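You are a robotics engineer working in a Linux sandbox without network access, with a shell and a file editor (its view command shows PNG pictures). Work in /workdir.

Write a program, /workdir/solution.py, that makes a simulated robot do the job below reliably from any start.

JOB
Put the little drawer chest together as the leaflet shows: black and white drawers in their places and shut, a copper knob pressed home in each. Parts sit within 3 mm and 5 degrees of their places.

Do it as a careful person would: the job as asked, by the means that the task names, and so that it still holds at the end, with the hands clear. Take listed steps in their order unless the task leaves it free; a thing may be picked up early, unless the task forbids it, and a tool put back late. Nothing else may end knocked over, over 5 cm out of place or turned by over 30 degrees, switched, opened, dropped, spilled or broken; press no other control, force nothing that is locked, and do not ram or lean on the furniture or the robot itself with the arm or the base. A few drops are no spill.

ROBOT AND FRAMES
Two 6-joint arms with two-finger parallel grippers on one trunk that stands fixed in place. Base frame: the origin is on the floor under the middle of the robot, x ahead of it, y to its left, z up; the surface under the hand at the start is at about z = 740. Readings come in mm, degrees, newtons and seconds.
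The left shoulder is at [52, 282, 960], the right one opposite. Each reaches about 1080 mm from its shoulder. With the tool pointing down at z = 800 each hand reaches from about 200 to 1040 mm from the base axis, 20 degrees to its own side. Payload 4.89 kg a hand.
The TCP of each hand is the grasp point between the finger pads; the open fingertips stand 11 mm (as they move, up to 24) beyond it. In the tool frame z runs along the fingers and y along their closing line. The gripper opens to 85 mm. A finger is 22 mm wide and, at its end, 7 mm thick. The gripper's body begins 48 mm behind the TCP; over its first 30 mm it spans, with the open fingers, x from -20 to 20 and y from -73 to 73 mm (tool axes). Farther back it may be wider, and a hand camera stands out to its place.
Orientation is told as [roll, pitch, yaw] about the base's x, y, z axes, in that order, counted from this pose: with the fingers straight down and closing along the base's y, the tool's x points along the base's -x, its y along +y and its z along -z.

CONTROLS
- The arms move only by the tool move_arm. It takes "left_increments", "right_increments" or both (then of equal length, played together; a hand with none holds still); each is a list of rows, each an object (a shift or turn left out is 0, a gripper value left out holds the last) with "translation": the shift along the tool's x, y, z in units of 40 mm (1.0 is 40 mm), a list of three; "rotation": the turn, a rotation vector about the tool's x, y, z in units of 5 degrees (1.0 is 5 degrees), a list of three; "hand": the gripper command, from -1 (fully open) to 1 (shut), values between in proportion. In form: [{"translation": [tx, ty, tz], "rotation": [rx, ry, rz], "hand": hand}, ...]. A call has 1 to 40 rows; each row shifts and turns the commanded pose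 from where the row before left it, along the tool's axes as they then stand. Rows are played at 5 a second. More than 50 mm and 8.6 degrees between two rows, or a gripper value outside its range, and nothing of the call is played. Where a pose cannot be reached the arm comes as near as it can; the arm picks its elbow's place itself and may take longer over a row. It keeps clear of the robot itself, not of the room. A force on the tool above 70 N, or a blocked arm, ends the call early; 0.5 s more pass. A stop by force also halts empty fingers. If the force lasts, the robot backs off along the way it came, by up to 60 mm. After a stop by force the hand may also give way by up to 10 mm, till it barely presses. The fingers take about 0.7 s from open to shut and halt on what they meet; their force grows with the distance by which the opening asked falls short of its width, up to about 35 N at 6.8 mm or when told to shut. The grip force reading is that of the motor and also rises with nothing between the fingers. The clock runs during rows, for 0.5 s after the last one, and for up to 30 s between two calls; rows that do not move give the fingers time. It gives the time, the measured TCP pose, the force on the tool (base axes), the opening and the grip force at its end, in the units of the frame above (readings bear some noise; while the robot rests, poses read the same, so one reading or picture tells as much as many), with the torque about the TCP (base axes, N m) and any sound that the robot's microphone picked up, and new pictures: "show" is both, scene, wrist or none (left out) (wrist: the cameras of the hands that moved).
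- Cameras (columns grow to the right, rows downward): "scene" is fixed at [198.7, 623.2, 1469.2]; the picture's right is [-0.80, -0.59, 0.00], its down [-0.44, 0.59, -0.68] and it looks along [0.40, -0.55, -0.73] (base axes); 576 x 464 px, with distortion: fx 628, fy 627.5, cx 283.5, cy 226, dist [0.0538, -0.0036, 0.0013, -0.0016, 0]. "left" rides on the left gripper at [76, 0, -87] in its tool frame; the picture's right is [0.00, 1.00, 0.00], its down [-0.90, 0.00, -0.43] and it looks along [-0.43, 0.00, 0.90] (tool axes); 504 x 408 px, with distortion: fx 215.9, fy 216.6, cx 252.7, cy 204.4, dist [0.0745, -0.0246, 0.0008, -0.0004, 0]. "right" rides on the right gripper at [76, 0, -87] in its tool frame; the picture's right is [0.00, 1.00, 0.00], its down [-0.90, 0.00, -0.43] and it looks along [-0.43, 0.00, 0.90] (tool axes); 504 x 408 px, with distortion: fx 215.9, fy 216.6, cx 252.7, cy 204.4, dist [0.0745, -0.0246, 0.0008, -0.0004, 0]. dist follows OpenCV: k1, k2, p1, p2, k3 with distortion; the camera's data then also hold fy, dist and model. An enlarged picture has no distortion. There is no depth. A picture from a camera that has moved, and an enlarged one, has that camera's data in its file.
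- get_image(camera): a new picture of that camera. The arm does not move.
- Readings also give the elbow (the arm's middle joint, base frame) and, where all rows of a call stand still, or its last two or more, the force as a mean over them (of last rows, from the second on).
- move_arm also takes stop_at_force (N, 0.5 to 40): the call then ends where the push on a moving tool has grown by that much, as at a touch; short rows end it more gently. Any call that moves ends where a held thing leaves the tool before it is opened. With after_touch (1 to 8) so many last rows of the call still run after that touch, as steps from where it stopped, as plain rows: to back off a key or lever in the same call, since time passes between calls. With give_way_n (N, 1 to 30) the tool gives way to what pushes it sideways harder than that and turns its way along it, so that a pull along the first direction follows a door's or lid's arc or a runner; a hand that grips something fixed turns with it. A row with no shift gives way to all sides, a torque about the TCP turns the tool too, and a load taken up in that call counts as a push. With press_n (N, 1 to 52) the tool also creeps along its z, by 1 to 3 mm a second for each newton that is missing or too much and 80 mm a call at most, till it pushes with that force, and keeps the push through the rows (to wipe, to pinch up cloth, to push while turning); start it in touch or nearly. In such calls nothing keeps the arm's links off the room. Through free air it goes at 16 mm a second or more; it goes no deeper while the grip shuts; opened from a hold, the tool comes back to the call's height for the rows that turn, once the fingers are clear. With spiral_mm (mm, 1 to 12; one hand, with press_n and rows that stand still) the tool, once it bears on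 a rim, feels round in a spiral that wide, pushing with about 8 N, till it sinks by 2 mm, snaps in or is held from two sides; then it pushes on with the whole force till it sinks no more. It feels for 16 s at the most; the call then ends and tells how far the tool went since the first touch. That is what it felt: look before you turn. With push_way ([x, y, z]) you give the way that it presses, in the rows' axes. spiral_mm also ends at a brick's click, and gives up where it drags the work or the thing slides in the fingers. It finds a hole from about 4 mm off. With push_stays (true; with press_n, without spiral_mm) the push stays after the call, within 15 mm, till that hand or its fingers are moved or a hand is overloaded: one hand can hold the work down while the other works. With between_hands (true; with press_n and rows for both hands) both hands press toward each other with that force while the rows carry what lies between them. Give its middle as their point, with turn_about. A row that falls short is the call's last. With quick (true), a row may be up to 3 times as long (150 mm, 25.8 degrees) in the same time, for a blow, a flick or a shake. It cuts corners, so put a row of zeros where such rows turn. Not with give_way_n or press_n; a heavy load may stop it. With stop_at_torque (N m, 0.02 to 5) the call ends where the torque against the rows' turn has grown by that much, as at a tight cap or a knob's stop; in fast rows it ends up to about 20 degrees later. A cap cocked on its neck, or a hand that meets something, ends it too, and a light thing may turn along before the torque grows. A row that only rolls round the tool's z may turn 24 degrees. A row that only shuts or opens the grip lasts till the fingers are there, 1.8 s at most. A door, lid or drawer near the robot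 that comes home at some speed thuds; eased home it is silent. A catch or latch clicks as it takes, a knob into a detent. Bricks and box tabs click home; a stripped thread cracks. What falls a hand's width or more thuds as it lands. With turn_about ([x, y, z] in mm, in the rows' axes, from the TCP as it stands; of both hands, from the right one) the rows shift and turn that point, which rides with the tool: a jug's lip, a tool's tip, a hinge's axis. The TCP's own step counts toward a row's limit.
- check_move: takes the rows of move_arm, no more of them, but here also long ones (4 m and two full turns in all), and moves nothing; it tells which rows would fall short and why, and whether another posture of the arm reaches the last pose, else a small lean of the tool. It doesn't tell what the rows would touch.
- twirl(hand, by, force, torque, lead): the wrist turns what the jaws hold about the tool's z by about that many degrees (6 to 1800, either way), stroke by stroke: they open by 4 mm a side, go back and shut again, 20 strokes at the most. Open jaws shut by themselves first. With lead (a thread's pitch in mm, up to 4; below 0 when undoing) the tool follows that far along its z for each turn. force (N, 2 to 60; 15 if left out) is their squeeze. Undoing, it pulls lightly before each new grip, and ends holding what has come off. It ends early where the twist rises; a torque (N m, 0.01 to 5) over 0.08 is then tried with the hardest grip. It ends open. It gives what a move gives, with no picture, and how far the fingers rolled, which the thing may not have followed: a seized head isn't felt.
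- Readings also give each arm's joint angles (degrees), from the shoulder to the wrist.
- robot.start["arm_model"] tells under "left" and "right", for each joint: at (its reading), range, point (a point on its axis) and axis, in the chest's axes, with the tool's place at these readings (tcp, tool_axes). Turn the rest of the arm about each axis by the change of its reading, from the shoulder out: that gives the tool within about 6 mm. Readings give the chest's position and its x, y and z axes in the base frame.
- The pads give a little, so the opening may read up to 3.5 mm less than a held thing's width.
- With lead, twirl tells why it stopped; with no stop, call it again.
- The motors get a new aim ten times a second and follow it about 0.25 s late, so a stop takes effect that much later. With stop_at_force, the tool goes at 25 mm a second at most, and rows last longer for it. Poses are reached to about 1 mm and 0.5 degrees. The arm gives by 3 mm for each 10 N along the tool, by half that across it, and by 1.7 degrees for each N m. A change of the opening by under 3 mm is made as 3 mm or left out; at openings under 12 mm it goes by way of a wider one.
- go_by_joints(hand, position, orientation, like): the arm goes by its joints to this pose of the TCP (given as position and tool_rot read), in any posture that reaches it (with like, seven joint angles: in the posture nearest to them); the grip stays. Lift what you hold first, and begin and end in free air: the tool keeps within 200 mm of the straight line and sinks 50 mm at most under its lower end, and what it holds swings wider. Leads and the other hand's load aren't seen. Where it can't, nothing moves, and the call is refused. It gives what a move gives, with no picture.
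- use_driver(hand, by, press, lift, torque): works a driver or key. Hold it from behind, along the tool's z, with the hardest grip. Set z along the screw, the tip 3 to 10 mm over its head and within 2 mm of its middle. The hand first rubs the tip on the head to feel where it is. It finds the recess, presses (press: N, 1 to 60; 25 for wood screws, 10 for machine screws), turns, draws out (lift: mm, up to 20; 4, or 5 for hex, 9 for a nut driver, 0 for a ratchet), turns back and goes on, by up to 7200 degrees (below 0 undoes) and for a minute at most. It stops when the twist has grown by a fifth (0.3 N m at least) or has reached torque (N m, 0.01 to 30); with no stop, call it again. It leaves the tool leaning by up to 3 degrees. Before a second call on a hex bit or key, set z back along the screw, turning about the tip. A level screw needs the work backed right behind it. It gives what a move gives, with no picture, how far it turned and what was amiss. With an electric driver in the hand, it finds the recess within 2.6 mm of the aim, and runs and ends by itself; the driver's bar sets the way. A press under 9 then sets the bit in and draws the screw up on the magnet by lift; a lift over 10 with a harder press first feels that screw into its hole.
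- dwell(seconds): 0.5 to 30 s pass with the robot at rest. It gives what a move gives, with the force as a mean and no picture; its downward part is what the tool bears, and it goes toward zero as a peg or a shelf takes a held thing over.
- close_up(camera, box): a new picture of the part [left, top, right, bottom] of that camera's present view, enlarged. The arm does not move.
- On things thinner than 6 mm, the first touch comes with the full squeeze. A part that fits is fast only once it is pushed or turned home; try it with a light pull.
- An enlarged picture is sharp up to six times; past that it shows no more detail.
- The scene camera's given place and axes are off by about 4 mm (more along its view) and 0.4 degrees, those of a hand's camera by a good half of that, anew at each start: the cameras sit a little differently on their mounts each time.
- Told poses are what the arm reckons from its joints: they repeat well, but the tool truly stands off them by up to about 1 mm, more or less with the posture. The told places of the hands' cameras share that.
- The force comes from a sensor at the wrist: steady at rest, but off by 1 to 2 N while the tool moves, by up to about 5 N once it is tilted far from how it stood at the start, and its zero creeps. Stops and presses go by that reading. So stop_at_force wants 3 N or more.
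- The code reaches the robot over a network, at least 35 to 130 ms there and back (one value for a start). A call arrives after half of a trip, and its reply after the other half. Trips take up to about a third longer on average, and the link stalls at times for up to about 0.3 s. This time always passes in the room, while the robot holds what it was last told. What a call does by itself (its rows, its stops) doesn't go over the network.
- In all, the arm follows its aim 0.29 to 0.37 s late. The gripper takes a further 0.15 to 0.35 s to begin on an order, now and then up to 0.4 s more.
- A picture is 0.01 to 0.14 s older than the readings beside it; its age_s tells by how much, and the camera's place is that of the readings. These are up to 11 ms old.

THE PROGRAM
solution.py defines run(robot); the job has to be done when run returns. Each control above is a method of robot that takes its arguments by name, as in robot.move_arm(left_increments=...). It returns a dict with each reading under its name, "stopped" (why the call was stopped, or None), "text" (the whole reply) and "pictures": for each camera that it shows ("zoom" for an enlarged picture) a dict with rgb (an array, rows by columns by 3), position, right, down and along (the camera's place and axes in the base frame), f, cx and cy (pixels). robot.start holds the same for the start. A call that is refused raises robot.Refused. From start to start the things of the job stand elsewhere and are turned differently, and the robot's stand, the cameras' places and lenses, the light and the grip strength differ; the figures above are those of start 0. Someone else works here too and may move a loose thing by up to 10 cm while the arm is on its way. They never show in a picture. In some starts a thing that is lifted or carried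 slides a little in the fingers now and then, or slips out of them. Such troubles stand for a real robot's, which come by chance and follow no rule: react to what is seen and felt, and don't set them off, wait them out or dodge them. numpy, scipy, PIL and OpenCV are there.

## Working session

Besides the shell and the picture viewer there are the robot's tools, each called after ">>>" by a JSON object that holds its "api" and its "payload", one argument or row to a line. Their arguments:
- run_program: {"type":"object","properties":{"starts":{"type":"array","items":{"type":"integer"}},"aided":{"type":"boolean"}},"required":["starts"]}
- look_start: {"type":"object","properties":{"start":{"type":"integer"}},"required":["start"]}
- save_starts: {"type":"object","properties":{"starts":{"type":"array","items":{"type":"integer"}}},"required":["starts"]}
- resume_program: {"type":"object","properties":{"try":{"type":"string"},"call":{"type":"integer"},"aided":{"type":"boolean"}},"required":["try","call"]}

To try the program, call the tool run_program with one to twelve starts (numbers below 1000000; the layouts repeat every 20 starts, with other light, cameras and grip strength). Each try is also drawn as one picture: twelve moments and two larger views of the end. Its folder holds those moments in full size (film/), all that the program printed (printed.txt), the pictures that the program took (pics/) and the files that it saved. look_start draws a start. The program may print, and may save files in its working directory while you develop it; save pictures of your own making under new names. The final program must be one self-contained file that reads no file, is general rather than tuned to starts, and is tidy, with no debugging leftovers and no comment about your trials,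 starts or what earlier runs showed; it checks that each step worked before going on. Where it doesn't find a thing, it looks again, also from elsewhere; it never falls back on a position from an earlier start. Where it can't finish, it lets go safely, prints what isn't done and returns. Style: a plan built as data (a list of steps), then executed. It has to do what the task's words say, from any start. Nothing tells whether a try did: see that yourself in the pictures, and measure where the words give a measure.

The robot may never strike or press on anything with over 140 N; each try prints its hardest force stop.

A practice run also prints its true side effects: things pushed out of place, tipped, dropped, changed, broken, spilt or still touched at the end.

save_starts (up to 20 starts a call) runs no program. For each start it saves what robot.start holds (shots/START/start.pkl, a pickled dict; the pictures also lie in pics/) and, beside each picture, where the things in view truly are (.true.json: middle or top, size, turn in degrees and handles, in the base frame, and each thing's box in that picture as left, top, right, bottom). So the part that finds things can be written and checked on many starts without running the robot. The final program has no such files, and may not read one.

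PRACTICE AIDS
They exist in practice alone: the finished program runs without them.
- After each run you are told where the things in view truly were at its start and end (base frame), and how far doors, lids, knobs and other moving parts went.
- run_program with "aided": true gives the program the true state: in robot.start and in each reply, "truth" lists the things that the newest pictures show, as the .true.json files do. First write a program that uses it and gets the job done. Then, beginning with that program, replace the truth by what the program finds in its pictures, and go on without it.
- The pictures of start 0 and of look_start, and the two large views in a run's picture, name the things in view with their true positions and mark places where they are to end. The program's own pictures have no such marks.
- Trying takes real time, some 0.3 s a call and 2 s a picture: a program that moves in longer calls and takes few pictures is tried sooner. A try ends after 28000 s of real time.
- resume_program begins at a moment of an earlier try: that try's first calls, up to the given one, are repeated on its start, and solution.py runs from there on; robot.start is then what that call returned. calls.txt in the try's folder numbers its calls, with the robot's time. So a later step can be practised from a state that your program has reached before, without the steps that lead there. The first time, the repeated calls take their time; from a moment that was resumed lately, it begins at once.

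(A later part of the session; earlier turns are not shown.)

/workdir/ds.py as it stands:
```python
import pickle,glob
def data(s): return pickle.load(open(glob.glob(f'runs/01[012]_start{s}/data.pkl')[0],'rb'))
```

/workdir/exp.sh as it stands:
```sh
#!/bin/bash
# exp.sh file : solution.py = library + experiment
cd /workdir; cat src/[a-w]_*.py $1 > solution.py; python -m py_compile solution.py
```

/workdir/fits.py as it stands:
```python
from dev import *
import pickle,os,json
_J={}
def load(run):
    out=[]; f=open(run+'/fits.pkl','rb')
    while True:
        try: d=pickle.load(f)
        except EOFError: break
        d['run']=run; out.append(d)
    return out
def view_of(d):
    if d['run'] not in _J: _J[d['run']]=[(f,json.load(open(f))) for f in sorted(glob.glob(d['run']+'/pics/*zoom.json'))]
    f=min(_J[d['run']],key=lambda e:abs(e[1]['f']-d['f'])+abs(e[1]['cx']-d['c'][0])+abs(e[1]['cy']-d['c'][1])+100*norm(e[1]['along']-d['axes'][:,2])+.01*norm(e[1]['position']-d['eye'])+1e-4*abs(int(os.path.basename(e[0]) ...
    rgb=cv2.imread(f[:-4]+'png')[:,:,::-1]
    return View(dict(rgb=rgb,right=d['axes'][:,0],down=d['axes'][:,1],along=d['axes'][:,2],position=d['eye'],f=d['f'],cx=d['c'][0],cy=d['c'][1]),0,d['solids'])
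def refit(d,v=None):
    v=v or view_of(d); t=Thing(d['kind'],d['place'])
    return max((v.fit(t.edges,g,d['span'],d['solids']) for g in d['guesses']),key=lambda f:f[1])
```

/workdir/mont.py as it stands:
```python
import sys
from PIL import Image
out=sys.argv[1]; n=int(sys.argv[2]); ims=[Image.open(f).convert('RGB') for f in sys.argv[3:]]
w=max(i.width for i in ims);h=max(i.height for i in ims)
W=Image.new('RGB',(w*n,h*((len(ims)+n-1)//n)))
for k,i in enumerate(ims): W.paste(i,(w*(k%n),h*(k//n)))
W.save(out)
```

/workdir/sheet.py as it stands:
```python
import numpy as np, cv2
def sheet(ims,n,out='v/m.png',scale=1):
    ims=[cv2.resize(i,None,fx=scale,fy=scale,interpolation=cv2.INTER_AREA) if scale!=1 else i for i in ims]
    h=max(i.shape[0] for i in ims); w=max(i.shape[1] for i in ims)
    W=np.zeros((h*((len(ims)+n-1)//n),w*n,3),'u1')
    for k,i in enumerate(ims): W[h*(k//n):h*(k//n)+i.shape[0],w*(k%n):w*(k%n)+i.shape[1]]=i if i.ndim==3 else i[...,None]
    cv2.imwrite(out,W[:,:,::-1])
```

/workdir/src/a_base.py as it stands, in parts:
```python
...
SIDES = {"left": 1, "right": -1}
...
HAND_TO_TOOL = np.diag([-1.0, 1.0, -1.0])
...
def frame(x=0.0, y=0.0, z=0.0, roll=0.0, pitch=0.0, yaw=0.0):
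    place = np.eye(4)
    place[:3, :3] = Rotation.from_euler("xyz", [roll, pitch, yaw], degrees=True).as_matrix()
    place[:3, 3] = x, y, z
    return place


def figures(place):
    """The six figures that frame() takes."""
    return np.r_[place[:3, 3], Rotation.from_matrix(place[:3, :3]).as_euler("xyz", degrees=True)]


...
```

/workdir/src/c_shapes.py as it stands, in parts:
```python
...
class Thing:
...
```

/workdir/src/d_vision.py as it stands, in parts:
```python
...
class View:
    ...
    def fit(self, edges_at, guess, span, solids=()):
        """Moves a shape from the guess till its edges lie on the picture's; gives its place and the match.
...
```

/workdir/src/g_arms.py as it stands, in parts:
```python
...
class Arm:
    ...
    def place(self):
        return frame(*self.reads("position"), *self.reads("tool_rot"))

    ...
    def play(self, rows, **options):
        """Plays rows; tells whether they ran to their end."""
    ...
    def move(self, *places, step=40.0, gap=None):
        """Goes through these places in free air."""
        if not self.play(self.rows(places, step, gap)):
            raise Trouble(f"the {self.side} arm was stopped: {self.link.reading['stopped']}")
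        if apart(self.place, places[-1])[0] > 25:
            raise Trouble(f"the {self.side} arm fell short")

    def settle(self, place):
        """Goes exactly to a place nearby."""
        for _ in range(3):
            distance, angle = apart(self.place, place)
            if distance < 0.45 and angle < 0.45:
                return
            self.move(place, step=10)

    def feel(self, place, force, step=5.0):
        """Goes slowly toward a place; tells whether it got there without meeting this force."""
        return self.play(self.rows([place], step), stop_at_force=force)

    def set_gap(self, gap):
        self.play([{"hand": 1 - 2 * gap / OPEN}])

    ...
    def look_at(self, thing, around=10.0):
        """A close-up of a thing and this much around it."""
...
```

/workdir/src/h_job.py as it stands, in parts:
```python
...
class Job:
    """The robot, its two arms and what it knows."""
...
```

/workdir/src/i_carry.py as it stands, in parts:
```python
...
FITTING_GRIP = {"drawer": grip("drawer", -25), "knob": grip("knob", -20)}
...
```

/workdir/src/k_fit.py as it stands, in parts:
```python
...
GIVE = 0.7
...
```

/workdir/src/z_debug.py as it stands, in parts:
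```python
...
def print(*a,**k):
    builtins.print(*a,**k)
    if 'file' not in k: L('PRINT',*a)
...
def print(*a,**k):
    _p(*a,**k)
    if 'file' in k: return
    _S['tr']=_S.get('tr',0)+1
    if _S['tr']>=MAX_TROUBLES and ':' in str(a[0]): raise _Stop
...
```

View /workdir/runs/028_start8/film.png

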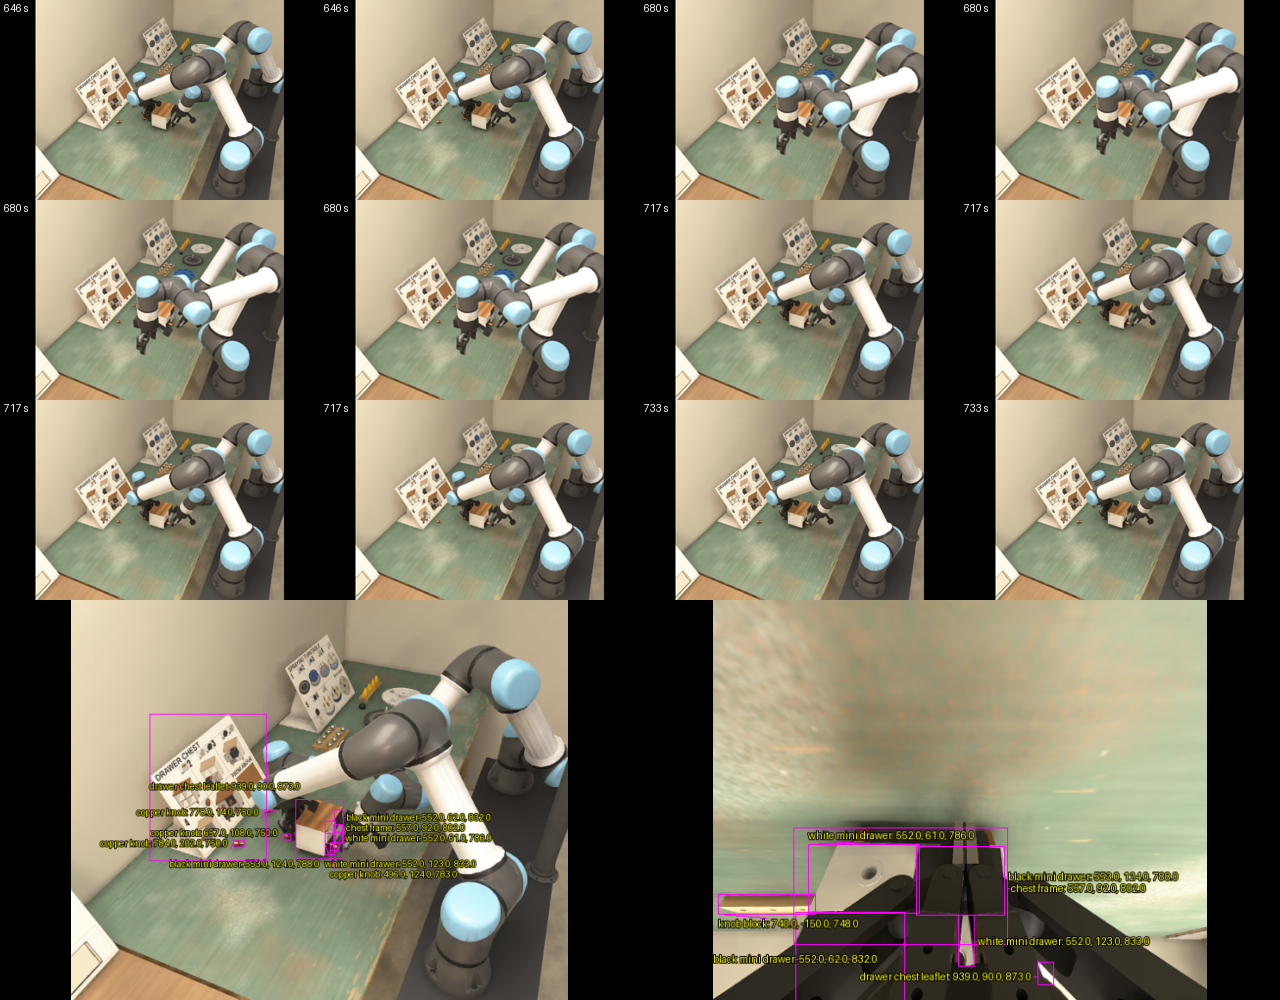

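```bash
cd /workdir && python mont.py v/m.png 2 runs/026_start8/f0316_knob.jpg runs/026_start8/f0334_knob.jpg runs/026_start8/f0365_knob.jpg runs/026_start8/f0337_chest.jpg; sed -n '294,305p' runs/026_start6/log.txt | cut -c1-200; grep -n "fit knob " runs/026_start6/log.txt | grep -v HELD | cut -c1-140 | sed -n '1,40p'
```

```text
[638] press_knob bottom left t 1228.9
[641]   fit chest  0.87 [541.4  87.1 740.1   0.   -0.    0.7] d [ 0.2 -0.4  0.1 -0.  -0.2] err [ 0.4 -0.9  0.1]
[642]   fit knob  0.79 [482.6 117.3 779.8  -0.   -3.8   1.1] d [ 6.5 -0.1  0.2 -3.8  0.4] err [ 0.6 -0.7 -0.2]
[644] place_backstop bottom left t 1236.9
[648]   fit chest  0.93 [542.   87.2 739.6  -0.   -0.    0.9] d [ 0.6  0.1 -0.4 -0.   0.2] err [ 1.  -0.8 -0.4]
[649]    mv l {'stop_at_force': 7} [617.3 120.3 793.8] [-0.1 15.2  0.9] F [-0.3 -0.1  0.2] gap 40.0 []
[658]    mv r {'stop_at_force': 5} [449.2 116.1 793.4] [  0.2 -27.8   0.5] F [-2.9  2.2  0.9] gap 0.0 ["stopped in row 5 (right hand): the force on the tool changed by as much as was asked; the comman
[659]    mv r {'press_n': 28} [458.2 118.5 793.2] [ -0.1 -26.9   1. ] F [-25.    0.9   1.5] gap 0.0 []
[660]    mv r {'press_n': 36} [462.5 118.2 792.5] [ -0.2 -26.4   1.1] F [-34.7   0.8   1.4] gap 0.0 ['heard: snap']
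[669]   fit chest  0.87 [544.5  87.3 740.3   0.    0.    0.7] d [1.1 0.2 0.3 0.  0. ] err [ 0.5 -0.7  0.3]
[670]   fit knob  0.81 [485.8 117.6 780.2  -0.   -3.8   0.5] d  err [ 0.8 -0.4  0.2]
[670]   state [(1.3, 0.0, 1), (-0.7, None, 0), (1.0, None, 0), (1.1, None, 0)]
4:[15]   fit knob  0.77 [ 758.6 -156.1  749.9   -0.     0.   144.9] d  err [ 2.6 -1.1 -0.1]
6:[19]   fit knob  0.15 [ 684.6 -192.9  750.1   -0.     0.  -114. ] d  err [-53.4  50.1   0.1]
7:[20]   fit knob  0.77 [ 741.1 -243.7  749.9    0.    -0.    99.5] d  err [ 3.1 -0.7 -0.1]
11:[27]   fit knob  0.72 [ 549.9 -379.5  749.9    0.    -0.   129.5] d  err [ 0.9  0.5 -0.1]
12:[28]   fit knob  0.73 [ 746.7 -338.2  749.8   -0.    -0.    29.7] d  err [ 1.7 -0.2 -0.2]
123:[235]   fit knob  0.87 [ 548.  -381.   749.5    0.    -0.   129.7] d [ 0.   2.4 -0.5 -0.   0.3] err [-1.  -1.  -0.5]
125:[238]   fit knob  0.86 [ 548.1 -381.2  749.7    0.     0.   129.8] d [-0.2 -0.  -0.3  0.   0. ] err [-0.9 -1.2 -0.3]
127:[241]   fit knob  0.87 [ 548.1 -381.4  749.8    0.     0.   129.8] d [-0.2  0.2 -0.2  0.   0. ] err [-0.9 -1.4 -0.2]
138:[275]   fit knob  0.79 [450.5 121.4 780.2   0.   -4.3  -0.6] d [ 3.4 -0.3  0.4 -4.3 -0.2] err [0.5 0.4 0.2]
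142:[279]   fit knob  0.78 [450.6 121.5 779.9   0.   -4.4  -0.5] d  err [ 0.6  0.5 -0.1]
152:[306]   fit knob  0.78 [452.5 120.9 779.9  -0.   -4.3  -0. ] d  err [ 0.5 -0.1 -0.1]
156:[310]   fit knob  0.78 [452.6 121.  779.8   0.   -4.3   0. ] d  err [ 0.6 -0.  -0.2]
166:[340]   fit knob  0.78 [456.  121.2 779.6   0.   -4.5   0. ] d  err [-0.   0.2 -0.4]
170:[344]   fit knob  0.79 [456.  121.4 779.9  -0.   -4.6  -0.1] d  err [ 0.   0.4 -0.1]
180:[372]   fit knob  0.80 [459.  120.9 780.1   0.   -4.4  -0.2] d  err [ 1.  -0.1  0.1]
184:[376]   fit knob  0.79 [459.  121.  780.   -0.   -4.5  -0.2] d  err [ 1. -0. -0.]
194:[406]   fit knob  0.77 [461.9 120.1 779.8   0.   -4.4  -0.2] d  err [ 0.9  0.1 -0.2]
198:[410]   fit knob  0.78 [461.9 119.8 780.1  -0.   -4.6  -0.4] d  err [ 0.9 -0.2  0.1]
208:[439]   fit knob  0.79 [464.3 120.  779.7   0.   -4.3  -0.2] d  err [ 0.3  0.  -0.3]
212:[443]   fit knob  0.79 [464.3 120.1 779.7   0.   -4.3  -0.2] d  err [ 0.3  0.1 -0.3]
222:[469]   fit knob  0.79 [467.5 119.7 780.   -0.   -4.3  -0.1] d  err [ 0.5 -0.3  0. ]
226:[473]   fit knob  0.80 [467.6 119.7 779.9  -0.   -4.2  -0.1] d  err [ 0.6 -0.3 -0.1]
236:[503]   fit knob  0.79 [469.7 119.6 780.1   0.   -4.4  -0.2] d  err [ 0.7 -0.4  0.1]
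240:[507]   fit knob  0.77 [469.7 119.5 779.9   0.   -4.4  -0.2] d  err [ 0.7 -0.5 -0.1]
250:[537]   fit knob  0.78 [471.9 119.1 780.1  -0.   -4.4  -0.3] d  err [-0.1  0.1  0.1]
254:[541]   fit knob  0.80 [472.  119.2 780.2  -0.   -4.4  -0.2] d  err [-0.   0.2  0.2]
264:[571]   fit knob  0.79 [475.  118.9 780.1   0.   -3.9   0.1] d  err [ 0.  -0.1  0.1]
268:[575]   fit knob  0.79 [475.1 118.7 780.1  -0.   -3.9   0.1] d  err [ 0.1 -0.3  0.1]
278:[604]   fit knob  0.79 [479.5 118.  780.2   0.   -3.8   0.5] d [ 6.2 -0.1  0.4 -3.8  0.1] err [0.5 0.  0.2]
282:[608]   fit knob  0.78 [479.4 118.5 779.8  -0.   -3.7   0.8] d [ 6.2 -0.1  0.2 -3.7  0.4] err [ 0.4  0.5 -0.2]
292:[638]   fit knob  0.79 [482.3 117.6 780.4   0.   -3.9   0.9] d  err [ 0.3 -0.4  0.4]
296:[642]   fit knob  0.79 [482.6 117.3 779.8  -0.   -3.8   1.1] d [ 6.5 -0.1  0.2 -3.8  0.4] err [ 0.6 -0.7 -0.2]
304:[670]   fit knob  0.81 [485.8 117.6 780.2  -0.   -3.8   0.5] d  err [ 0.8 -0.4  0.2]
309:[674]   fit knob  0.77 [ 757.4 -156.2  749.9    0.     0.   144.4] d [ 0.9  0.8 -0.1  0.  -0.6] err [ 1.4 -1.2 -0.1]
311:[677]   fit knob  0.80 [ 757.2 -156.2  750.1    0.    -0.   144.1] d [ 0.1  0.1  0.1 -0.  -0.3] err [ 1.2 -1.2  0.1]
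316:[688]   fit knob  0.81 [728.3 -91.6 749.7   0.    0.   -0. ] d [-0.5 -3.9 -0.3  0.  -0.1] err [ 0.3 -2.6 -0.3]
322:[697]   fit knob  0.80 [728.9 -89.7 749.6   0.   -0.    0.1] d [ 0.6  1.9 -0.4 -0.   0.1] err [ 0.9 -0.7 -0.4]
324:[700]   fit knob  0.86 [728.7 -89.9 749.8   0.   -0.    0.2] d [-0.3 -0.2 -0.2 -0.   0.1] err [ 0.7 -0.9 -0.2]
335:[732]   fit knob  0.81 [486.7  56.2 780.   -0.    0.1   0.3] d  err [ 0.7 -0.8 -1. ]
339:[736]   fit knob  0.81 [486.5  56.4 780.3  -0.    0.    0.3] d [ 4.5 -0.5  0.4  0.  -0.2] err [ 0.5 -0.6 -0.7]
```

View /workdir/v/m.png

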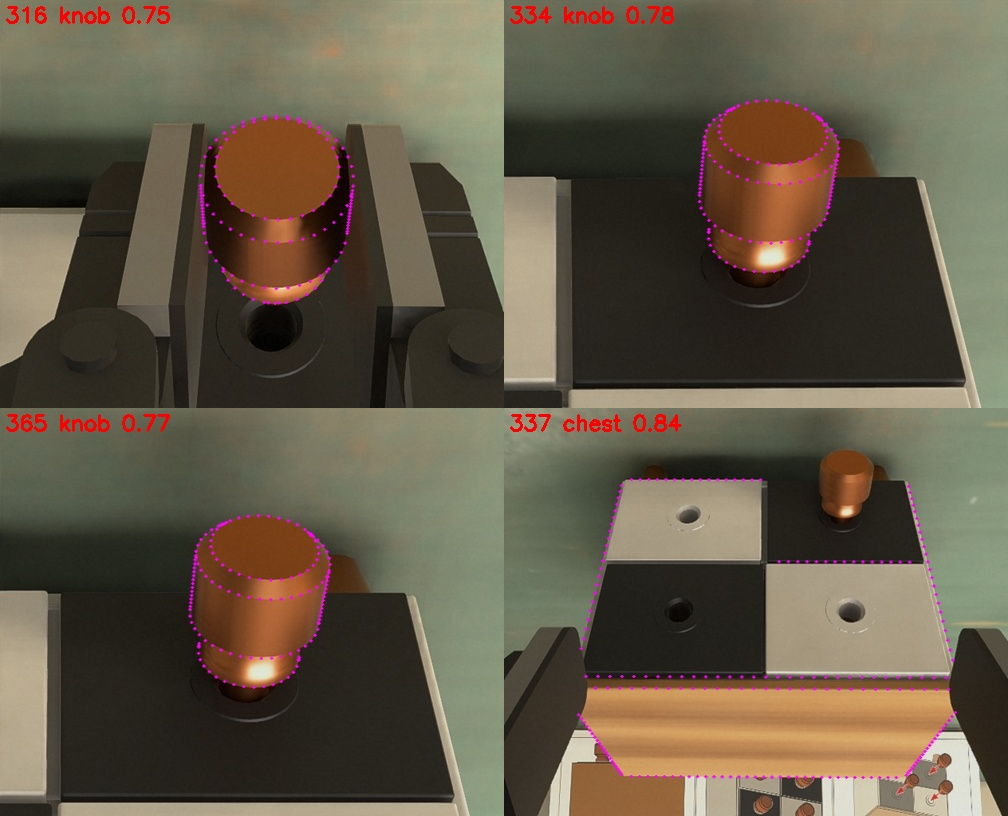

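```bash
cd /workdir && grep "state" runs/026_start6/log.txt | cut -c1-60 | sed -n '5,20p'; cat > /tmp/head.py <<'EOF'
np.set_printoptions(precision=1,suppress=True,linewidth=200)
class X:
    def __init__(s,robot):
        s.robot=robot
        pics={k:robot.get_image(camera=k)['pictures'][k] for k in SIDES}
        robot.start['pictures']=pics
        s.job=Job(robot); s.R=s.job.right; s.L=s.job.left
    def show(s,tag,extra=''):
        r=s.job.link.reading
        print(tag,'R',np.array(r['right_position']),np.array(r['right_tool_rot']),'F',np.array(r['right_ft_force']),'L',np.array(r['left_position']),np.array(r['left_ft_force']),s.R.heard,extra)
    def truth(s):
        r=s.robot.get_image(camera='right')
        return [(t['name'][:3],t['centre']) for t in r['truth'] if t['name'].startswith(('chest','copper','black','white')) and t['centre'][2]>770 and t['centre'][2]<810 and (t['centre'][1]>s.R.place[1,3]-15 or t['name'][1]=='h' and t['name'][0]=='c')]
    def knob(s,rel=FITTING_GRIP['knob'],span=(3,2,3,0,6,3)):
        th=Thing('knob',s.R.place@inv(rel)); v=s.R.look_at(th)
        p,m=v.fit(th.edges,th.place,span,v.solids)
        return f"knob {figures(p)[[0,1,2,4,5]]} inhand {figures(inv(th.place)@p)[[0,2,4,5]]} {m:.2f}"
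    def way(s,v=(1,0,0)): return (HAND_TO_TOOL@s.R.place[:3,:3].T@np.array(v,float))
    def shift(s,arm,*v,step=3): arm.move(frame(*v)@arm.place,step=step)
    def press(s,f,rows=None): s.R.play(rows or [{}]*10,press_n=f,push_way=s.way().tolist())
EOF
cat > /tmp/x5b.py <<'EOF'
def run(robot):
    x=X(robot); x.show('start',x.knob())
    x.shift(x.R,-7,0,0); x.shift(x.R,0,0,DZ); x.show('back',x.knob())
    for i in range(4):
        x.R.feel(frame(3)@x.R.place,force=5,step=1); x.show('in',x.knob())
    for f in (6,10,14,17,20,23,26):
        x.press(f); sn='snap' in x.R.heard; x.show(f,x.knob())
        if sn: break
    print(x.truth())
    x.shift(x.R,-GIVE*(f-3),0,0); x.show('eased',x.knob()); x.R.set_gap(40); x.show('open',x.knob());print(x.truth())
DZ=1.5
EOF
cat /tmp/head.py /tmp/x5b.py > /tmp/x5.py; ./exp.sh /tmp/x5.py
```

```text
[275]   state [(0.6, 4.0, 0), (-0.7, None, 0), (1.0, None, 0
[306]   state [(0.6, 4.0, 0), (-0.7, None, 0), (1.0, None, 0
[340]   state [(0.4, 4.0, 0), (-0.7, None, 0), (1.0, None, 0
[372]   state [(0.4, 4.0, 0), (-0.7, None, 0), (1.0, None, 0
[406]   state [(0.6, 4.0, 0), (-0.7, None, 0), (1.0, None, 0
[439]   state [(0.3, 4.0, 0), (-0.7, None, 0), (1.0, None, 0
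[469]   state [(0.0, 4.0, 0), (-0.7, None, 0), (1.0, None, 0
[503]   state [(0.6, 4.0, 0), (-0.7, None, 0), (1.0, None, 0
[537]   state [(0.4, 4.0, 0), (-0.7, None, 0), (1.0, None, 0
[571]   state [(0.3, 4.0, 0), (-0.7, None, 0), (1.0, None, 0
[604]   state [(-0.0, 1.8, 0), (-0.7, None, 0), (1.0, None, 
[638]   state [(-0.0, 1.4, 0), (-0.7, None, 0), (1.0, None, 
[670]   state [(1.3, 0.0, 1), (-0.7, None, 0), (1.0, None, 0
[688]   state [(1.3, 0.0, 1), (-0.7, None, 0), (1.0, None, 0
[732]   state [(1.3, -0.0, 1), (-0.0, 3.7, 0), (1.0, None, 0
[765]   state [(1.3, -0.0, 1), (-1.2, -0.0, 1), (1.0, None, 
```

>>> {"api": "resume_program", "payload": {
  "try": "026_start8",
  "call": 321,
  "aided": true
}}

```text
start 8: the program ran to its end; ended at 692 s after 34 calls; force stops 0; side effects: dc case is still touched; picture: runs/029_start8/film.png
truly, at the start (base frame, mm): chest frame middle [530.0, 92.0, 798.0], turned 121.0 degrees; black mini drawer middle [717.0, 373.0, 762.0], turned -67.0 degrees; white mini drawer middle [601.0, 250.0, 762.0], turned -102.0 degrees; white mini drawer middle [675.0, -2.0, 762.0], turned -90.0 degrees; black mini drawer middle [610.0, -103.0, 762.0], turned -131.0 degrees; copper knob middle [784.0, 202.0, 750.0], turned -157.0 degrees; copper knob middle [657.0, 108.0, 750.0], turned 13.0 degrees; copper knob middle [778.0, 14.0, 750.0], turned -153.0 degrees; copper knob middle [624.0, -264.0, 750.0], turned 139.0 degrees; knob block middle [740.0, -150.0, 748.0], turned -90.0 degrees; steel ball middle [752.0, -451.0, 762.0], turned 90.0 degrees; ball cage middle [610.0, -510.0, 752.0], turned -80.0 degrees
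truly, at the end (base frame, mm): chest frame middle [536.0, 92.0, 798.0], turned -90.0 degrees; black mini drawer middle [531.0, 61.0, 828.0], turned -90.0 degrees; white mini drawer middle [531.0, 60.0, 782.0], turned -90.0 degrees; white mini drawer middle [531.0, 122.0, 828.0], turned -90.0 degrees; black mini drawer middle [531.0, 123.0, 782.0], turned -90.0 degrees; copper knob middle [784.0, 202.0, 750.0], turned -157.0 degrees; copper knob middle [657.0, 108.0, 750.0], turned 13.0 degrees; copper knob middle [778.0, 14.0, 750.0], turned -153.0 degrees; copper knob middle [474.0, 124.0, 780.0], turned 143.0 degrees; knob block middle [740.0, -150.0, 748.0], turned -90.0 degrees; drawer chest leaflet middle [939.0, 90.0, 873.0], turned -90.0 degrees
.2  0.1] 0.63
in R [451.2 123.6 799. ] [  0.  -20.3  -0.6] F [-0.2 -0.7 -0.2] L [600.8 122.3 795.3] [-1.5 -1.   0.1]  knob [465.6 126.6 781.6  -5.6  -0.6] inhand [-1.7  0.7 -5.3 -0. ] 0.61
in R [453.4 123.6 799.2] [  0.  -20.3  -0.6] F [-0.2 -0.6 -0.6] L [600.8 122.3 795.3] [-1.5 -1.1 -0.1]  knob [467.9 126.5 781.7  -5.5  -0.6] inhand [-1.4  1.  -5.2  0. ] 0.62
in R [455.3 123.8 799. ] [ -0.  -20.1  -0.6] F [-3.8 -1.  -0.4] L [601.5 122.3 795.5] [ 1.5 -1.2  0.1]  knob [469.7 126.7 781.5  -5.4  -0.6] inhand [-1.7  1.1 -5.3  0. ] 0.59
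in R [457.4 124.3 799. ] [ -0.  -20.   -0.6] F [-6.5 -1.3  0.3] L [602.4 122.7 795.6] [ 3.3 -1.3 -0.5]  knob [471.9 127.2 781.5  -5.3  -0.6] inhand [-1.7  1.1 -5.3  0. ] 0.58
6 R [457.4 124.  798.9] [  0.  -20.1  -0.5] F [-4.9 -0.3  0.4] L [602.3 122.7 795.6] [ 3.3 -0.9  0. ]  knob [471.9 126.9 781.4  -5.4  -0.4] inhand [-1.8  1.1 -5.3  0.1] 0.60
10 R [460.1 124.1 798.8] [ -0.1 -19.9  -0.5] F [-9.1 -1.8  0.8] L [603.6 122.8 795.5] [ 6.4 -1.1 -0.9]  knob [474.6 127.1 781.2  -5.1  -0.4] inhand [-1.3  0.8 -5.2  0.3] 0.63
14 R [461.8 124.5 798.9] [ -0.1 -19.7  -0.4] F [-12.6  -1.4   1.7] L [604.9 123.  795.9] [10.4 -0.8 -1.4]  knob [476.2 127.4 781.1  -4.9  -0.3] inhand [-1.6  0.8 -5.2  0.2] 0.62
17 R [463.4 124.6 798.7] [ -0.1 -19.6  -0.3] F [-16.2  -0.7   2. ] L [606.1 123.  796.1] [13.6 -0.4 -1.8]  knob [477.7 127.1 780.9  -4.7  -1.8] inhand [-1.5  0.8 -5.2 -1.4] 0.47
20 R [465.6 124.3 798.7] [ -0.1 -19.2  -0.3] F [-20.5  -0.7   1.1] L [607.5 123.  796.6] [18.3 -1.  -2.7]  knob [479.6 127.1 781.   -4.5  -0.6] inhand [-1.6  0.9 -5.3 -0.2] 0.53
23 R [466.8 125.  798.7] [ -0.1 -19.2  -0.3] F [-21.8  -1.1   1.3] L [608.  123.5 796.8] [20.   0.1 -1.7]  knob [480.8 127.9 781.   -4.6  -0.2] inhand [-1.6  1.1 -5.4  0.1] 0.56
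26 R [468.7 124.4 798.7] [ -0.  -19.   -0.2] F [-25.1  -0.3   1.4] L [609.2 123.4 797.6] [23.2 -1.1 -1.8]  knob [483.  127.7 780.3  -4.3   0.9] inhand [-1.4  0.7 -5.3  1.2] 0.74
[('che', [544.0, 92.0, 799.0]), ('bla', [540.0, 124.0, 783.0]), ('cop', [483.0, 124.0, 780.0])]
eased R [460.9 123.9 798.8] [ -0.1 -19.7  -0.6] F [-3.1 -0.8 -1.1] L [602.1 122.5 795.6] [ 3.  -1.   0.1]  knob [475.8 125.9 780.3  -4.1  -3.1] inhand [-0.9  0.2 -4.4 -2.4] 0.64
open R [461.8 124.1 799.6] [  0.1 -20.2  -0.7] F [-0.3 -0.7 -0.2] L [600.9 122.5 795.4] [-0.2 -0.8  0.6]  knob [472.9 126.8 781.2  -3.8   0. ] inhand [-4.9  0.  -3.6  0.7] 0.77
[('che', [536.0, 92.0, 798.0]), ('bla', [531.0, 123.0, 782.0]), ('cop', [474.0, 124.0, 780.0])]
```

```bash
cd /workdir && head -4 runs/029_start8/printed.txt | cut -c1-260; grep -h "fit knob HELD" runs/026_start8/log.txt runs/026_start10/log.txt | cut -c1-150 | head -24
```

```text
start R [454.8 124.2 798.1] [  0.  -20.3  -0.6] F [-0.6 -0.6 -0.2] L [601.  122.4 795.4] [-0.6 -0.6  0.2]  knob [469.2 127.  780.7  -5.6  -1. ] inhand [-1.6  1.2 -5.3 -0.4] 0.53
back R [447.6 124.4 799.6] [  0.  -20.2  -0.6] F [-0.6 -0.3 -2.1] L [600.8 122.3 795.3] [-1.5 -1.1 -0.1]  knob [462.1 127.4 782.   -5.4  -0.6] inhand [-1.4  0.9 -5.2  0.1] 0.63
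in R [451.2 123.6 799. ] [  0.  -20.3  -0.6] F [-0.2 -0.7 -0.2] L [600.8 122.3 795.3] [-1.5 -1.   0.1]  knob [465.6 126.6 781.6  -5.6  -0.6] inhand [-1.7  0.7 -5.3 -0. ] 0.61
in R [453.4 123.6 799.2] [  0.  -20.3  -0.6] F [-0.2 -0.6 -0.6] L [600.8 122.3 795.3] [-1.5 -1.1 -0.1]  knob [467.9 126.5 781.7  -5.5  -0.6] inhand [-1.4  1.  -5.2  0. ] 0.62
[303]   fit knob HELD 0.78 [ 625.6 -262.5  761.7    0.1    0.2  139.3] d [ 0.7  0.1 -0.1  0.3 -0.1] err [ 0.6  0.5 -0.3]
[305]   fit knob HELD 0.75 [428.2 124.1 779.8   0.   -0.   -0.7] d [-0.1  0.   0.  -0.1  0.1] err [ 0.2  0.1 -0.2]
[316]   fit knob HELD 0.75 [454.6 123.6 780.6   0.   -0.   -0.7] d [ 0. -0. -0.  0.  0.] err [ 0.6  0.6 -0.4]
[272]   fit knob HELD 0.76 [342.4 -42.1 761.7  -0.1   0.1 121.7] d [-0.1  0.2 -0.   0.1  0. ] err [-0.6  1.9 -0.3]
[274]   fit knob HELD 0.74 [549.  183.3 779.2   0.1   0.3  -0.9] d [-0.1  0.1  0.1  0.   0.3] err [ 0.   0.3 -0.8]
[285]   fit knob HELD 0.73 [575.7 184.2 780.    0.1  -0.6  -1. ] d [ 0.1 -0.1  0.  -0.2 -0.1] err [-0.3  0.2 -1. ]
[317]   fit knob HELD 0.76 [ 752.9 -135.9  761.1    0.3    0.2  -69.9] d [ 1.   0.2 -0.3  0.3 -0. ] err [-1.1  0.1 -0.9]
[319]   fit knob HELD 0.77 [553.1 123.6 779.5  -0.1  -0.1  -1.2] d [-0.   0.   0.  -0.1  0.1] err [ 0.1 -0.4 -0.5]
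[330]   fit knob HELD 0.76 [576.9 122.3 780.8  -0.1  -0.1  -1.3] d [ 0.  -0.  -0.1  0.  -0.1] err [-0.1  0.3 -0.2]
[359]   fit knob HELD 0.66 [731.   54.  756.3   0.3   0.3 -32.8] d [0.5 0.4 0.7 0.3 1.3] err [-0.  -0.  -3.7]
[361]   fit knob HELD 0.66 [705.2  10.6 761.5  -0.1   0.4  -0.2] d [ 0.1 -0.  -0.5  0.1 -0.1] err [ 0.2  0.6 -4.5]
[385]   fit knob HELD 0.78 [703.5  10.1 761.   -0.1   0.1  -1.1] d [0.2 0.2 0.1 0.1 0.2] err [-0.5  0.1 -1. ]
[387]   fit knob HELD 0.74 [555.4 184.4 829.1   0.3   0.4  -1.4] d [-0.1  0.1  0.   0.1  0.3] err [ 0.4  0.4 -0.9]
[396]   fit knob HELD 0.70 [580.1 184.6 827.1  -0.1  -0.1  -1.4] d [-0.  -0.   0.  -0.1 -0. ] err [ 0.1  0.6 -0.9]
[424]   fit knob HELD 0.73 [ 662.2  -51.   762.     0.2   -0.2 -105.4] d [ 0.8  0.1  0.6 -0.1  0.1] err [-0.8  1.  -0. ]
[426]   fit knob HELD 0.76 [654.9 -41.1 762.1   0.1  -0.1  -0.2] d [ 0.  -0.  -0.   0.  -0.1] err [-0.1 -0.1  0.1]
[447]   fit knob HELD 0.68 [656.  -37.9 760.7  -0.1   0.1   0.4] d [ 0.2  0.1  0.1  0.1 -0. ] err [-0.   0.1 -0.3]
[449]   fit knob HELD 0.67 [556.7 124.5 826.6   0.3   0.2  -1.4] d [-0.1  0.1  0.1  0.2  0.3] err [-0.3  0.5 -0.4]
[457]   fit knob HELD 0.74 [582.3 123.9 825.3  -0.   -0.1  -1.4] d [ 0.2 -0.  -0.2  0.1  0. ] err [ 0.3 -0.1 -0.7]
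```

```bash
cd /workdir; cat > /tmp/x5b.py <<'EOF'
def run(robot):
    x=X(robot); x.show('start',x.knob()); print(x.truth())
    P0=x.R.place.copy()
    for dz in (3,2,1,0,-0.7):
        x.R.move(frame(4,0,dz)@P0,step=3); x.R.settle(frame(4,0,dz)@P0)
        x.R.feel(frame(30,0,dz)@P0,force=5,step=2); x.press(7); x.show(f'dz {dz}',x.knob()); print(x.truth())
        if dz>-0.5: x.shift(x.R,-12,0,0)
    for i in range(8):
        x.press(7,[{'translation':(x.way((0,0,0.5))/40).tolist()}]*2+[{}]*3); k=x.knob(); x.show('up',k)
        if abs(float(k.split('inhand [')[1].split()[2]))<1: break
    print(x.truth())
    for f in (14,17,20,23,26):
        x.press(f); sn='snap' in x.R.heard; x.show(f,x.knob())
        if sn: break
    print(x.truth())
    x.shift(x.R,-GIVE*(f-3),0,0); x.R.set_gap(40); x.show('open',x.knob());print(x.truth())
EOF
cat /tmp/head.py /tmp/x5b.py > /tmp/x5.py; ./exp.sh /tmp/x5.py
```

```text
(no output)
```

>>> {"api": "resume_program", "payload": {
  "try": "026_start8",
  "call": 316,
  "aided": true
}}

```text
start 8: the program ran to its end; ended at 716 s after 55 calls; force stops 0; side effects: dc case is still touched; picture: runs/030_start8/film.png
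truly, at the start (base frame, mm): chest frame middle [530.0, 92.0, 798.0], turned 121.0 degrees; black mini drawer middle [717.0, 373.0, 762.0], turned -67.0 degrees; white mini drawer middle [601.0, 250.0, 762.0], turned -102.0 degrees; white mini drawer middle [675.0, -2.0, 762.0], turned -90.0 degrees; black mini drawer middle [610.0, -103.0, 762.0], turned -131.0 degrees; copper knob middle [784.0, 202.0, 750.0], turned -157.0 degrees; copper knob middle [657.0, 108.0, 750.0], turned 13.0 degrees; copper knob middle [778.0, 14.0, 750.0], turned -153.0 degrees; copper knob middle [624.0, -264.0, 750.0], turned 139.0 degrees; knob block middle [740.0, -150.0, 748.0], turned -90.0 degrees; steel ball middle [752.0, -451.0, 762.0], turned 90.0 degrees; ball cage middle [610.0, -510.0, 752.0], turned -80.0 degrees
truly, at the end (base frame, mm): chest frame middle [540.0, 92.0, 798.0], turned -90.0 degrees; black mini drawer middle [535.0, 62.0, 828.0], turned -90.0 degrees; white mini drawer middle [535.0, 61.0, 782.0], turned -90.0 degrees; white mini drawer middle [535.0, 123.0, 828.0], turned -90.0 degrees; black mini drawer middle [535.0, 123.0, 782.0], turned -90.0 degrees; copper knob middle [784.0, 202.0, 750.0], turned -157.0 degrees; copper knob middle [657.0, 108.0, 750.0], turned 13.0 degrees; copper knob middle [778.0, 14.0, 750.0], turned -153.0 degrees; copper knob middle [482.0, 123.0, 781.0], turned 92.0 degrees; knob block middle [740.0, -150.0, 748.0], turned -90.0 degrees; drawer chest leaflet middle [939.0, 90.0, 873.0], turned -90.0 degrees
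 -0.7] inhand [-1.8  0.6  6.4  0.1] 0.54
[('che', [538.0, 92.0, 798.0]), ('bla', [534.0, 122.0, 782.0]), ('cop', [474.0, 123.0, 783.0])]
dz 1 R [459.2 123.8 800.7] [ -0.2 -20.3  -0.7] F [-6.3 -1.2  2.5] L [604.2 122.5 796.3] [ 3.5 -1.4 -0.4]  knob [476.3 126.1 781.4  -6.4  -4. ] inhand [ 1.2 -0.6 -6.1 -3.3] 0.45
[('che', [539.0, 92.0, 798.0]), ('bla', [535.0, 123.0, 782.0]), ('cop', [475.0, 123.0, 782.0])]
dz 0 R [460.7 124.2 799.3] [ -0.3 -20.   -0.5] F [-6.1 -0.8  1. ] L [605.1 122.6 796.2] [ 3.4 -1.9 -0.1]  knob [474.8 126.8 782.   -0.7  -0.8] inhand [-1.8  1.4 -0.7 -0.2] 0.49
[('che', [540.0, 92.0, 798.0]), ('bla', [536.0, 123.0, 782.0]), ('cop', [476.0, 124.0, 781.0])]
dz -0.7 R [461.3 123.7 798.9] [ -0.1 -20.   -0.5] F [-6.3 -1.4  0.6] L [606.1 122.7 796.7] [ 2.8 -0.9  0.3]  knob [475.4 126.4 781.7  -0.8  -0.7] inhand [-1.9  1.2 -0.8 -0.1] 0.39
[('che', [541.0, 92.0, 798.0]), ('bla', [537.0, 123.0, 782.0]), ('cop', [477.0, 123.0, 781.0])]
up R [461.6 123.6 799. ] [ -0.1 -20.   -0.5] F [-6.  -1.5  0.5] L [606.2 122.7 796.7] [ 3.  -0.8  0. ]  knob [475.6 126.3 781.8  -0.8  -0.5] inhand [-1.9  1.3 -0.8  0.1] 0.39
[('che', [541.0, 92.0, 798.0]), ('bla', [537.0, 123.0, 782.0]), ('cop', [477.0, 123.0, 781.0])]
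14 R [465.9 124.  799.1] [ -0.2 -19.7  -0.5] F [-11.4  -1.6   1.7] L [608.4 122.9 796.9] [ 9.2 -0.5 -1.3]  knob [479.9 126.6 781.7  -0.4  -0.5] inhand [-1.7  1.2 -0.7  0. ] 0.46
17 R [468.  124.2 799.3] [ -0.1 -19.5  -0.4] F [-15.4  -0.3   2.2] L [609.5 122.9 797. ] [12.9 -0.6 -1.6]  knob [482.  126.9 781.8  -0.2  -0.6] inhand [-1.7  1.1 -0.7 -0.2] 0.40
20 R [469.5 124.3 799.3] [ -0.1 -19.3  -0.3] F [-19.6   0.3   2.4] L [610.3 123.1 797.3] [15.9 -0.8 -2.1]  knob [483.3 127.  781.9  -0.1  -0.5] inhand [-1.8  1.3 -0.7 -0.2] 0.44
23 R [471.3 124.5 799.3] [ -0.2 -19.2  -0.4] F [-22.2  -1.3   2.5] L [611.6 123.3 797.8] [18.9 -0.6 -1.8]  knob [484.6 126.2 781.9   0.8  -3.7] inhand [-2.2  1.5 -0.  -3.3] 0.60
26 R [476.4 124.3 799.3] [ -0.1 -19.   -0.3] F [-25.4  -0.3   2.5] L [612.6 123.3 798.1] [22.9 -0.7 -2.2] heard: snap knob [490.  127.  781.8   0.1  -0.5] inhand [-1.9  1.1 -0.9 -0.2] 0.47
[('che', [548.0, 93.0, 798.0]), ('bla', [544.0, 123.0, 783.0]), ('cop', [491.0, 124.0, 781.0])]
open R [468.8 123.4 799.3] [ -0.2 -20.   -0.4] F [ 0.1 -0.6  0.1] L [604.5 122.8 796.4] [ 0.3 -1.4  1.2]  knob [481.1 126.1 782.2   0.2  -0.3] inhand [-3.3  1.5  0.2  0.2] 0.77
[('che', [540.0, 92.0, 798.0]), ('bla', [535.0, 123.0, 782.0]), ('cop', [482.0, 123.0, 781.0])]
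```

```bash
cd /workdir; sed -E 's/ +/ /g; s/L \[[^]]*\] \[[^]]*\]//' runs/030_start8/printed.txt | cut -c1-200
```

```text
start R [438.9 123.5 799.7] [ -0.1 -20.3 -0.6] F [-0.5 -0.3 -0.1]  knob [453.4 126.5 781.8 0.5 0.3] inhand [-1.5 0.7 0.8 0.9] 0.73
[('che', [533.0, 92.0, 798.0]), ('bla', [528.0, 122.0, 782.0]), ('cop', [454.0, 123.0, 781.0])]
dz 3 R [455.3 124. 802.7] [ -0.2 -20. -0.5] F [-6.1 -1. -0.1]  knob [469.3 126.9 785.1 0.1 -0.1] inhand [-1.7 1.1 0.1 0.4] 0.72
[('che', [538.0, 92.0, 798.0]), ('bla', [533.0, 122.0, 782.0]), ('cop', [471.0, 124.0, 784.0])]
dz 2 R [458.7 123.6 802. ] [ -0.4 -20.1 -0.7] F [-6.3 -0.3 0.3]  knob [472.7 126.3 784.1 6.3 -0.7] inhand [-1.8 0.6 6.4 0.1] 0.54
[('che', [538.0, 92.0, 798.0]), ('bla', [534.0, 122.0, 782.0]), ('cop', [474.0, 123.0, 783.0])]
dz 1 R [459.2 123.8 800.7] [ -0.2 -20.3 -0.7] F [-6.3 -1.2 2.5]  knob [476.3 126.1 781.4 -6.4 -4. ] inhand [ 1.2 -0.6 -6.1 -3.3] 0.45
[('che', [539.0, 92.0, 798.0]), ('bla', [535.0, 123.0, 782.0]), ('cop', [475.0, 123.0, 782.0])]
dz 0 R [460.7 124.2 799.3] [ -0.3 -20. -0.5] F [-6.1 -0.8 1. ]  knob [474.8 126.8 782. -0.7 -0.8] inhand [-1.8 1.4 -0.7 -0.2] 0.49
[('che', [540.0, 92.0, 798.0]), ('bla', [536.0, 123.0, 782.0]), ('cop', [476.0, 124.0, 781.0])]
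dz -0.7 R [461.3 123.7 798.9] [ -0.1 -20. -0.5] F [-6.3 -1.4 0.6]  knob [475.4 126.4 781.7 -0.8 -0.7] inhand [-1.9 1.2 -0.8 -0.1] 0.39
[('che', [541.0, 92.0, 798.0]), ('bla', [537.0, 123.0, 782.0]), ('cop', [477.0, 123.0, 781.0])]
up R [461.6 123.6 799. ] [ -0.1 -20. -0.5] F [-6. -1.5 0.5]  knob [475.6 126.3 781.8 -0.8 -0.5] inhand [-1.9 1.3 -0.8 0.1] 0.39
[('che', [541.0, 92.0, 798.0]), ('bla', [537.0, 123.0, 782.0]), ('cop', [477.0, 123.0, 781.0])]
14 R [465.9 124. 799.1] [ -0.2 -19.7 -0.5] F [-11.4 -1.6 1.7]  knob [479.9 126.6 781.7 -0.4 -0.5] inhand [-1.7 1.2 -0.7 0. ] 0.46
17 R [468. 124.2 799.3] [ -0.1 -19.5 -0.4] F [-15.4 -0.3 2.2]  knob [482. 126.9 781.8 -0.2 -0.6] inhand [-1.7 1.1 -0.7 -0.2] 0.40
20 R [469.5 124.3 799.3] [ -0.1 -19.3 -0.3] F [-19.6 0.3 2.4]  knob [483.3 127. 781.9 -0.1 -0.5] inhand [-1.8 1.3 -0.7 -0.2] 0.44
23 R [471.3 124.5 799.3] [ -0.2 -19.2 -0.4] F [-22.2 -1.3 2.5]  knob [484.6 126.2 781.9 0.8 -3.7] inhand [-2.2 1.5 -0. -3.3] 0.60
26 R [476.4 124.3 799.3] [ -0.1 -19. -0.3] F [-25.4 -0.3 2.5]  heard: snap knob [490. 127. 781.8 0.1 -0.5] inhand [-1.9 1.1 -0.9 -0.2] 0.47
[('che', [548.0, 93.0, 798.0]), ('bla', [544.0, 123.0, 783.0]), ('cop', [491.0, 124.0, 781.0])]
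open R [468.8 123.4 799.3] [ -0.2 -20. -0.4] F [ 0.1 -0.6 0.1]  knob [481.1 126.1 782.2 0.2 -0.3] inhand [-3.3 1.5 0.2 0.2] 0.77
[('che', [540.0, 92.0, 798.0]), ('bla', [535.0, 123.0, 782.0]), ('cop', [482.0, 123.0, 781.0])]
```

```bash
cd /workdir && cat dev.py | head -30; cat t6.py; ls runs/026_start8/pics | head -5; ls runs/026_start8/pics | wc -l; grep -h "fit drawer  " runs/026_start{8,9,10}/log.txt | awk '{print}' | grep -E " (759|760|761|805|806|807)\.[0-9] " | cut -c1-150 | head -24
```

```text
import glob,types,sys,time
import numpy as np, cv2
from sheet import sheet
from ds import data
np.set_printoptions(precision=2,suppress=True,linewidth=170)
exec(''.join(open(f).read() for f in sorted(glob.glob('src/[a-w]_*.py'))))
def draw(view,thing,place,solids=(),edges=None,im=None):
    if im is None: im=view.rgb.astype('u1').copy()
    E=thing.edges(place,view.eye) if edges is None else edges
    P=apply(place,E[:,:3]); P=P[~hidden(P,view.eye,solids)]
    for a in view.project(P): cv2.circle(im,(int(a[0]*16),int(a[1]*16)),16,(255,0,255),-1,cv2.LINE_AA,4)
    return im
def label(im,t): cv2.putText(im,t,(5,22),0,.7,(255,0,0),2); return im
def tkind(t):
    n=t['name']; return 'chest' if n=='chest frame' else 'drawer' if 'mini drawer' in n else 'knob' if n=='copper knob' else 'block' if n=='knob block' else None
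def tplace(t):
    k=tkind(t); return frame(*t['centre'][:2],TABLE+RESTING_HEIGHT[k],yaw=t['yaw']+(90 if k in('chest','drawer') else 0))
def calib(D,h):
    p=D['fing'][h][2]; v=View(p,0,[]); E=finger_edges(p['gap'])
    pl,sc=v.fit(lambda *a:E,p['hand'],(8,8,8,.3,.3,.3))
    return -(inv(p['hand'])@pl)[:3,3],sc,figures(inv(p['hand'])@pl)
def mkview(p,cal): return View(p,p['hand'][:3,:3]@cal[p['side']],moved(p['hand'],hand_solids(p['gap'])))
from fits import *
ims=[]
for a in sys.argv[1:]:
    run,n=a.split(':'); run=glob.glob('runs/'+run+'*')[0]
    for d in [d for d in load(run) if d['n']==int(n)]:
      v=view_of(d); t=Thing(d['kind'],d['place'])
      for pl in (d['guesses'][0 if d['held'] else len(d['guesses'])//2],refit(d,v)[0]):
        E=t.edges(pl,v.eye); P=apply(pl,E[:,:3]); sg=E[:,:3]-apply(inv(pl),v.eye); E=E[v.shows(P)&~hidden(P,v.eye,d['solids'])&(np.abs((sg*E[:,3:]).sum(1))<.94*norm(sg,axis=1))]; lw=np.abs(E[:,3])>.7
        print(n,d['kind'],figures(pl),lw.sum(),(~lw).sum(),np.array([v.match(*v.trace(g,pl)[:2],.5)[0] for g in (E[lw],E[~lw]) if len(g)]))
        im=v.rgb.astype('u1').copy(); px,nm,_=v.trace(E,pl); f=cv2.GaussianBlur(np.dstack([v.field.real,v.field.imag]).astype('f4'),(0,0),.5); q=((sample(f,px)@[1,1j])*np.conj(nm**2)).real[0]
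        for a,w in zip(px,q): cv2.circle(im,(int(a[0]*16),int(a[1]*16)),24,(0,255,0) if w>.4 else (255,0,0),-1,cv2.LINE_AA,4)
        ims.append(im)
      ims.append(np.uint8(np.dstack([np.abs(v.field)]*3)*255))
sheet(ims,3)
000_left.json
000_left.png
000_right.json
000_right.png
000_scene.json
408
[80]   fit drawer  0.78 [469.4 122.4 760.5   0.   -2.2  -0.7] d  err [-0.4  0.4  0.5]
[169]   fit drawer  0.84 [471.2  60.6 760.8  -0.   -1.9  -1.7] d  err [0.4 0.7 0.8]
[177]   fit drawer  0.88 [520.9  59.8 760.5  -0.    0.1  -0.7] d  err [0.9 0.8 0.5]
[228]   fit drawer  0.85 [475.1 123.4 806.6   0.1  -1.7  -0.6] d  err [-0.6  0.4  0.5]
[237]   fit drawer  0.77 [523.3 121.9 806.5   0.1  -0.   -2. ] d  err [-0.7  0.9  0.5]
[267]   fit drawer  0.75 [475.9  61.6 806.5   0.   -2.7  -2.2] d  err [0.8 0.7 0.4]
[280]   fit drawer  0.70 [524.7  60.5 806.1   0.1   0.1  -1.7] d [14.2 -0.6  0.2  0.1  0.1] err [1.7 0.4 0.1]
[288]   fit drawer  0.79 [527.2  62.1 807.4  -0.1   0.4  -0.7] d [14.9  1.1  1.4  0.4 -0.1] err [-0.6  1.2  1.4]
[293]   fit drawer  0.84 [527.5 123.2 759.9   0.1   0.8  -0.4] d  err [-0.2  1.1 -0.1]
[106]   fit drawer  0.73 [589.6 181.2 760.1   0.   -2.5  -0.5] d  err [-0.4 -0.8  0. ]
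[114]   fit drawer  0.85 [638.4 179.8 759.9   0.    0.1  -0.9] d  err [ 0.4 -1.2 -0.1]
[145]   fit drawer  0.83 [591.9 118.3 760.4   0.   -1.9  -1.1] d  err [-0.8 -0.7  0.4]
[153]   fit drawer  0.90 [641.6 118.3 759.8  -0.    0.2   0.4] d [16.5 -0.   0.1  0.2  0.2] err [-0.3 -0.7 -0.2]
[184]   fit drawer  0.82 [594.4 180.3 806.8  -0.1  -2.6   0.1] d  err [-0.6 -0.7  0.7]
[193]   fit drawer  0.80 [641.8 180.5 807.4   0.    0.8  -0.9] d  err [-2.9 -0.5  1.4]
[197]   fit drawer  0.83 [642.1 180.5 806.9   0.    1.2  -0.8] d [14.7  0.5  1.   1.2 -0.2] err [-2.5 -0.5  0.9]
[205]   fit drawer  0.84 [642.9 179.9 806.9   0.    1.1  -1.1] d [13.9 -0.1  1.5  1.1  0. ] err [-2.6 -0.1  0.9]
[209]   fit drawer  0.80 [643.  179.8 806.8  -0.    1.3  -1.2] d [14.6  0.2  1.1  1.3 -0.4] err [-2.5 -0.2  0.8]
[327]   fit drawer  0.74 [642.9 118.7 807.9  -0.2   0.2  -2. ] d  err [-2.  -0.3  1.9]
[331]   fit drawer  0.85 [646.1 179.4 759.8  -0.   -0.   -1.3] d  err [ 0.1 -0.6 -0.2]
[402]   fit drawer  0.84 [645.8 179.2 759.7   0.   -0.1  -1.4] d  err [-0.3 -0.8 -0.3]
[471]   fit drawer  0.84 [646.1 179.1 759.8  -0.   -0.   -1.3] d  err [ 0.1 -0.9 -0.2]
[516]   fit drawer  0.83 [647.1 117.4 759.6  -0.1  -0.1  -1.8] d  err [ 0.1 -0.6 -0.4]
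[657]   fit drawer  0.83 [656.8 180.  806.4  -0.    1.3  -2.5] d  err [-1.7 -1.   0.4]
```

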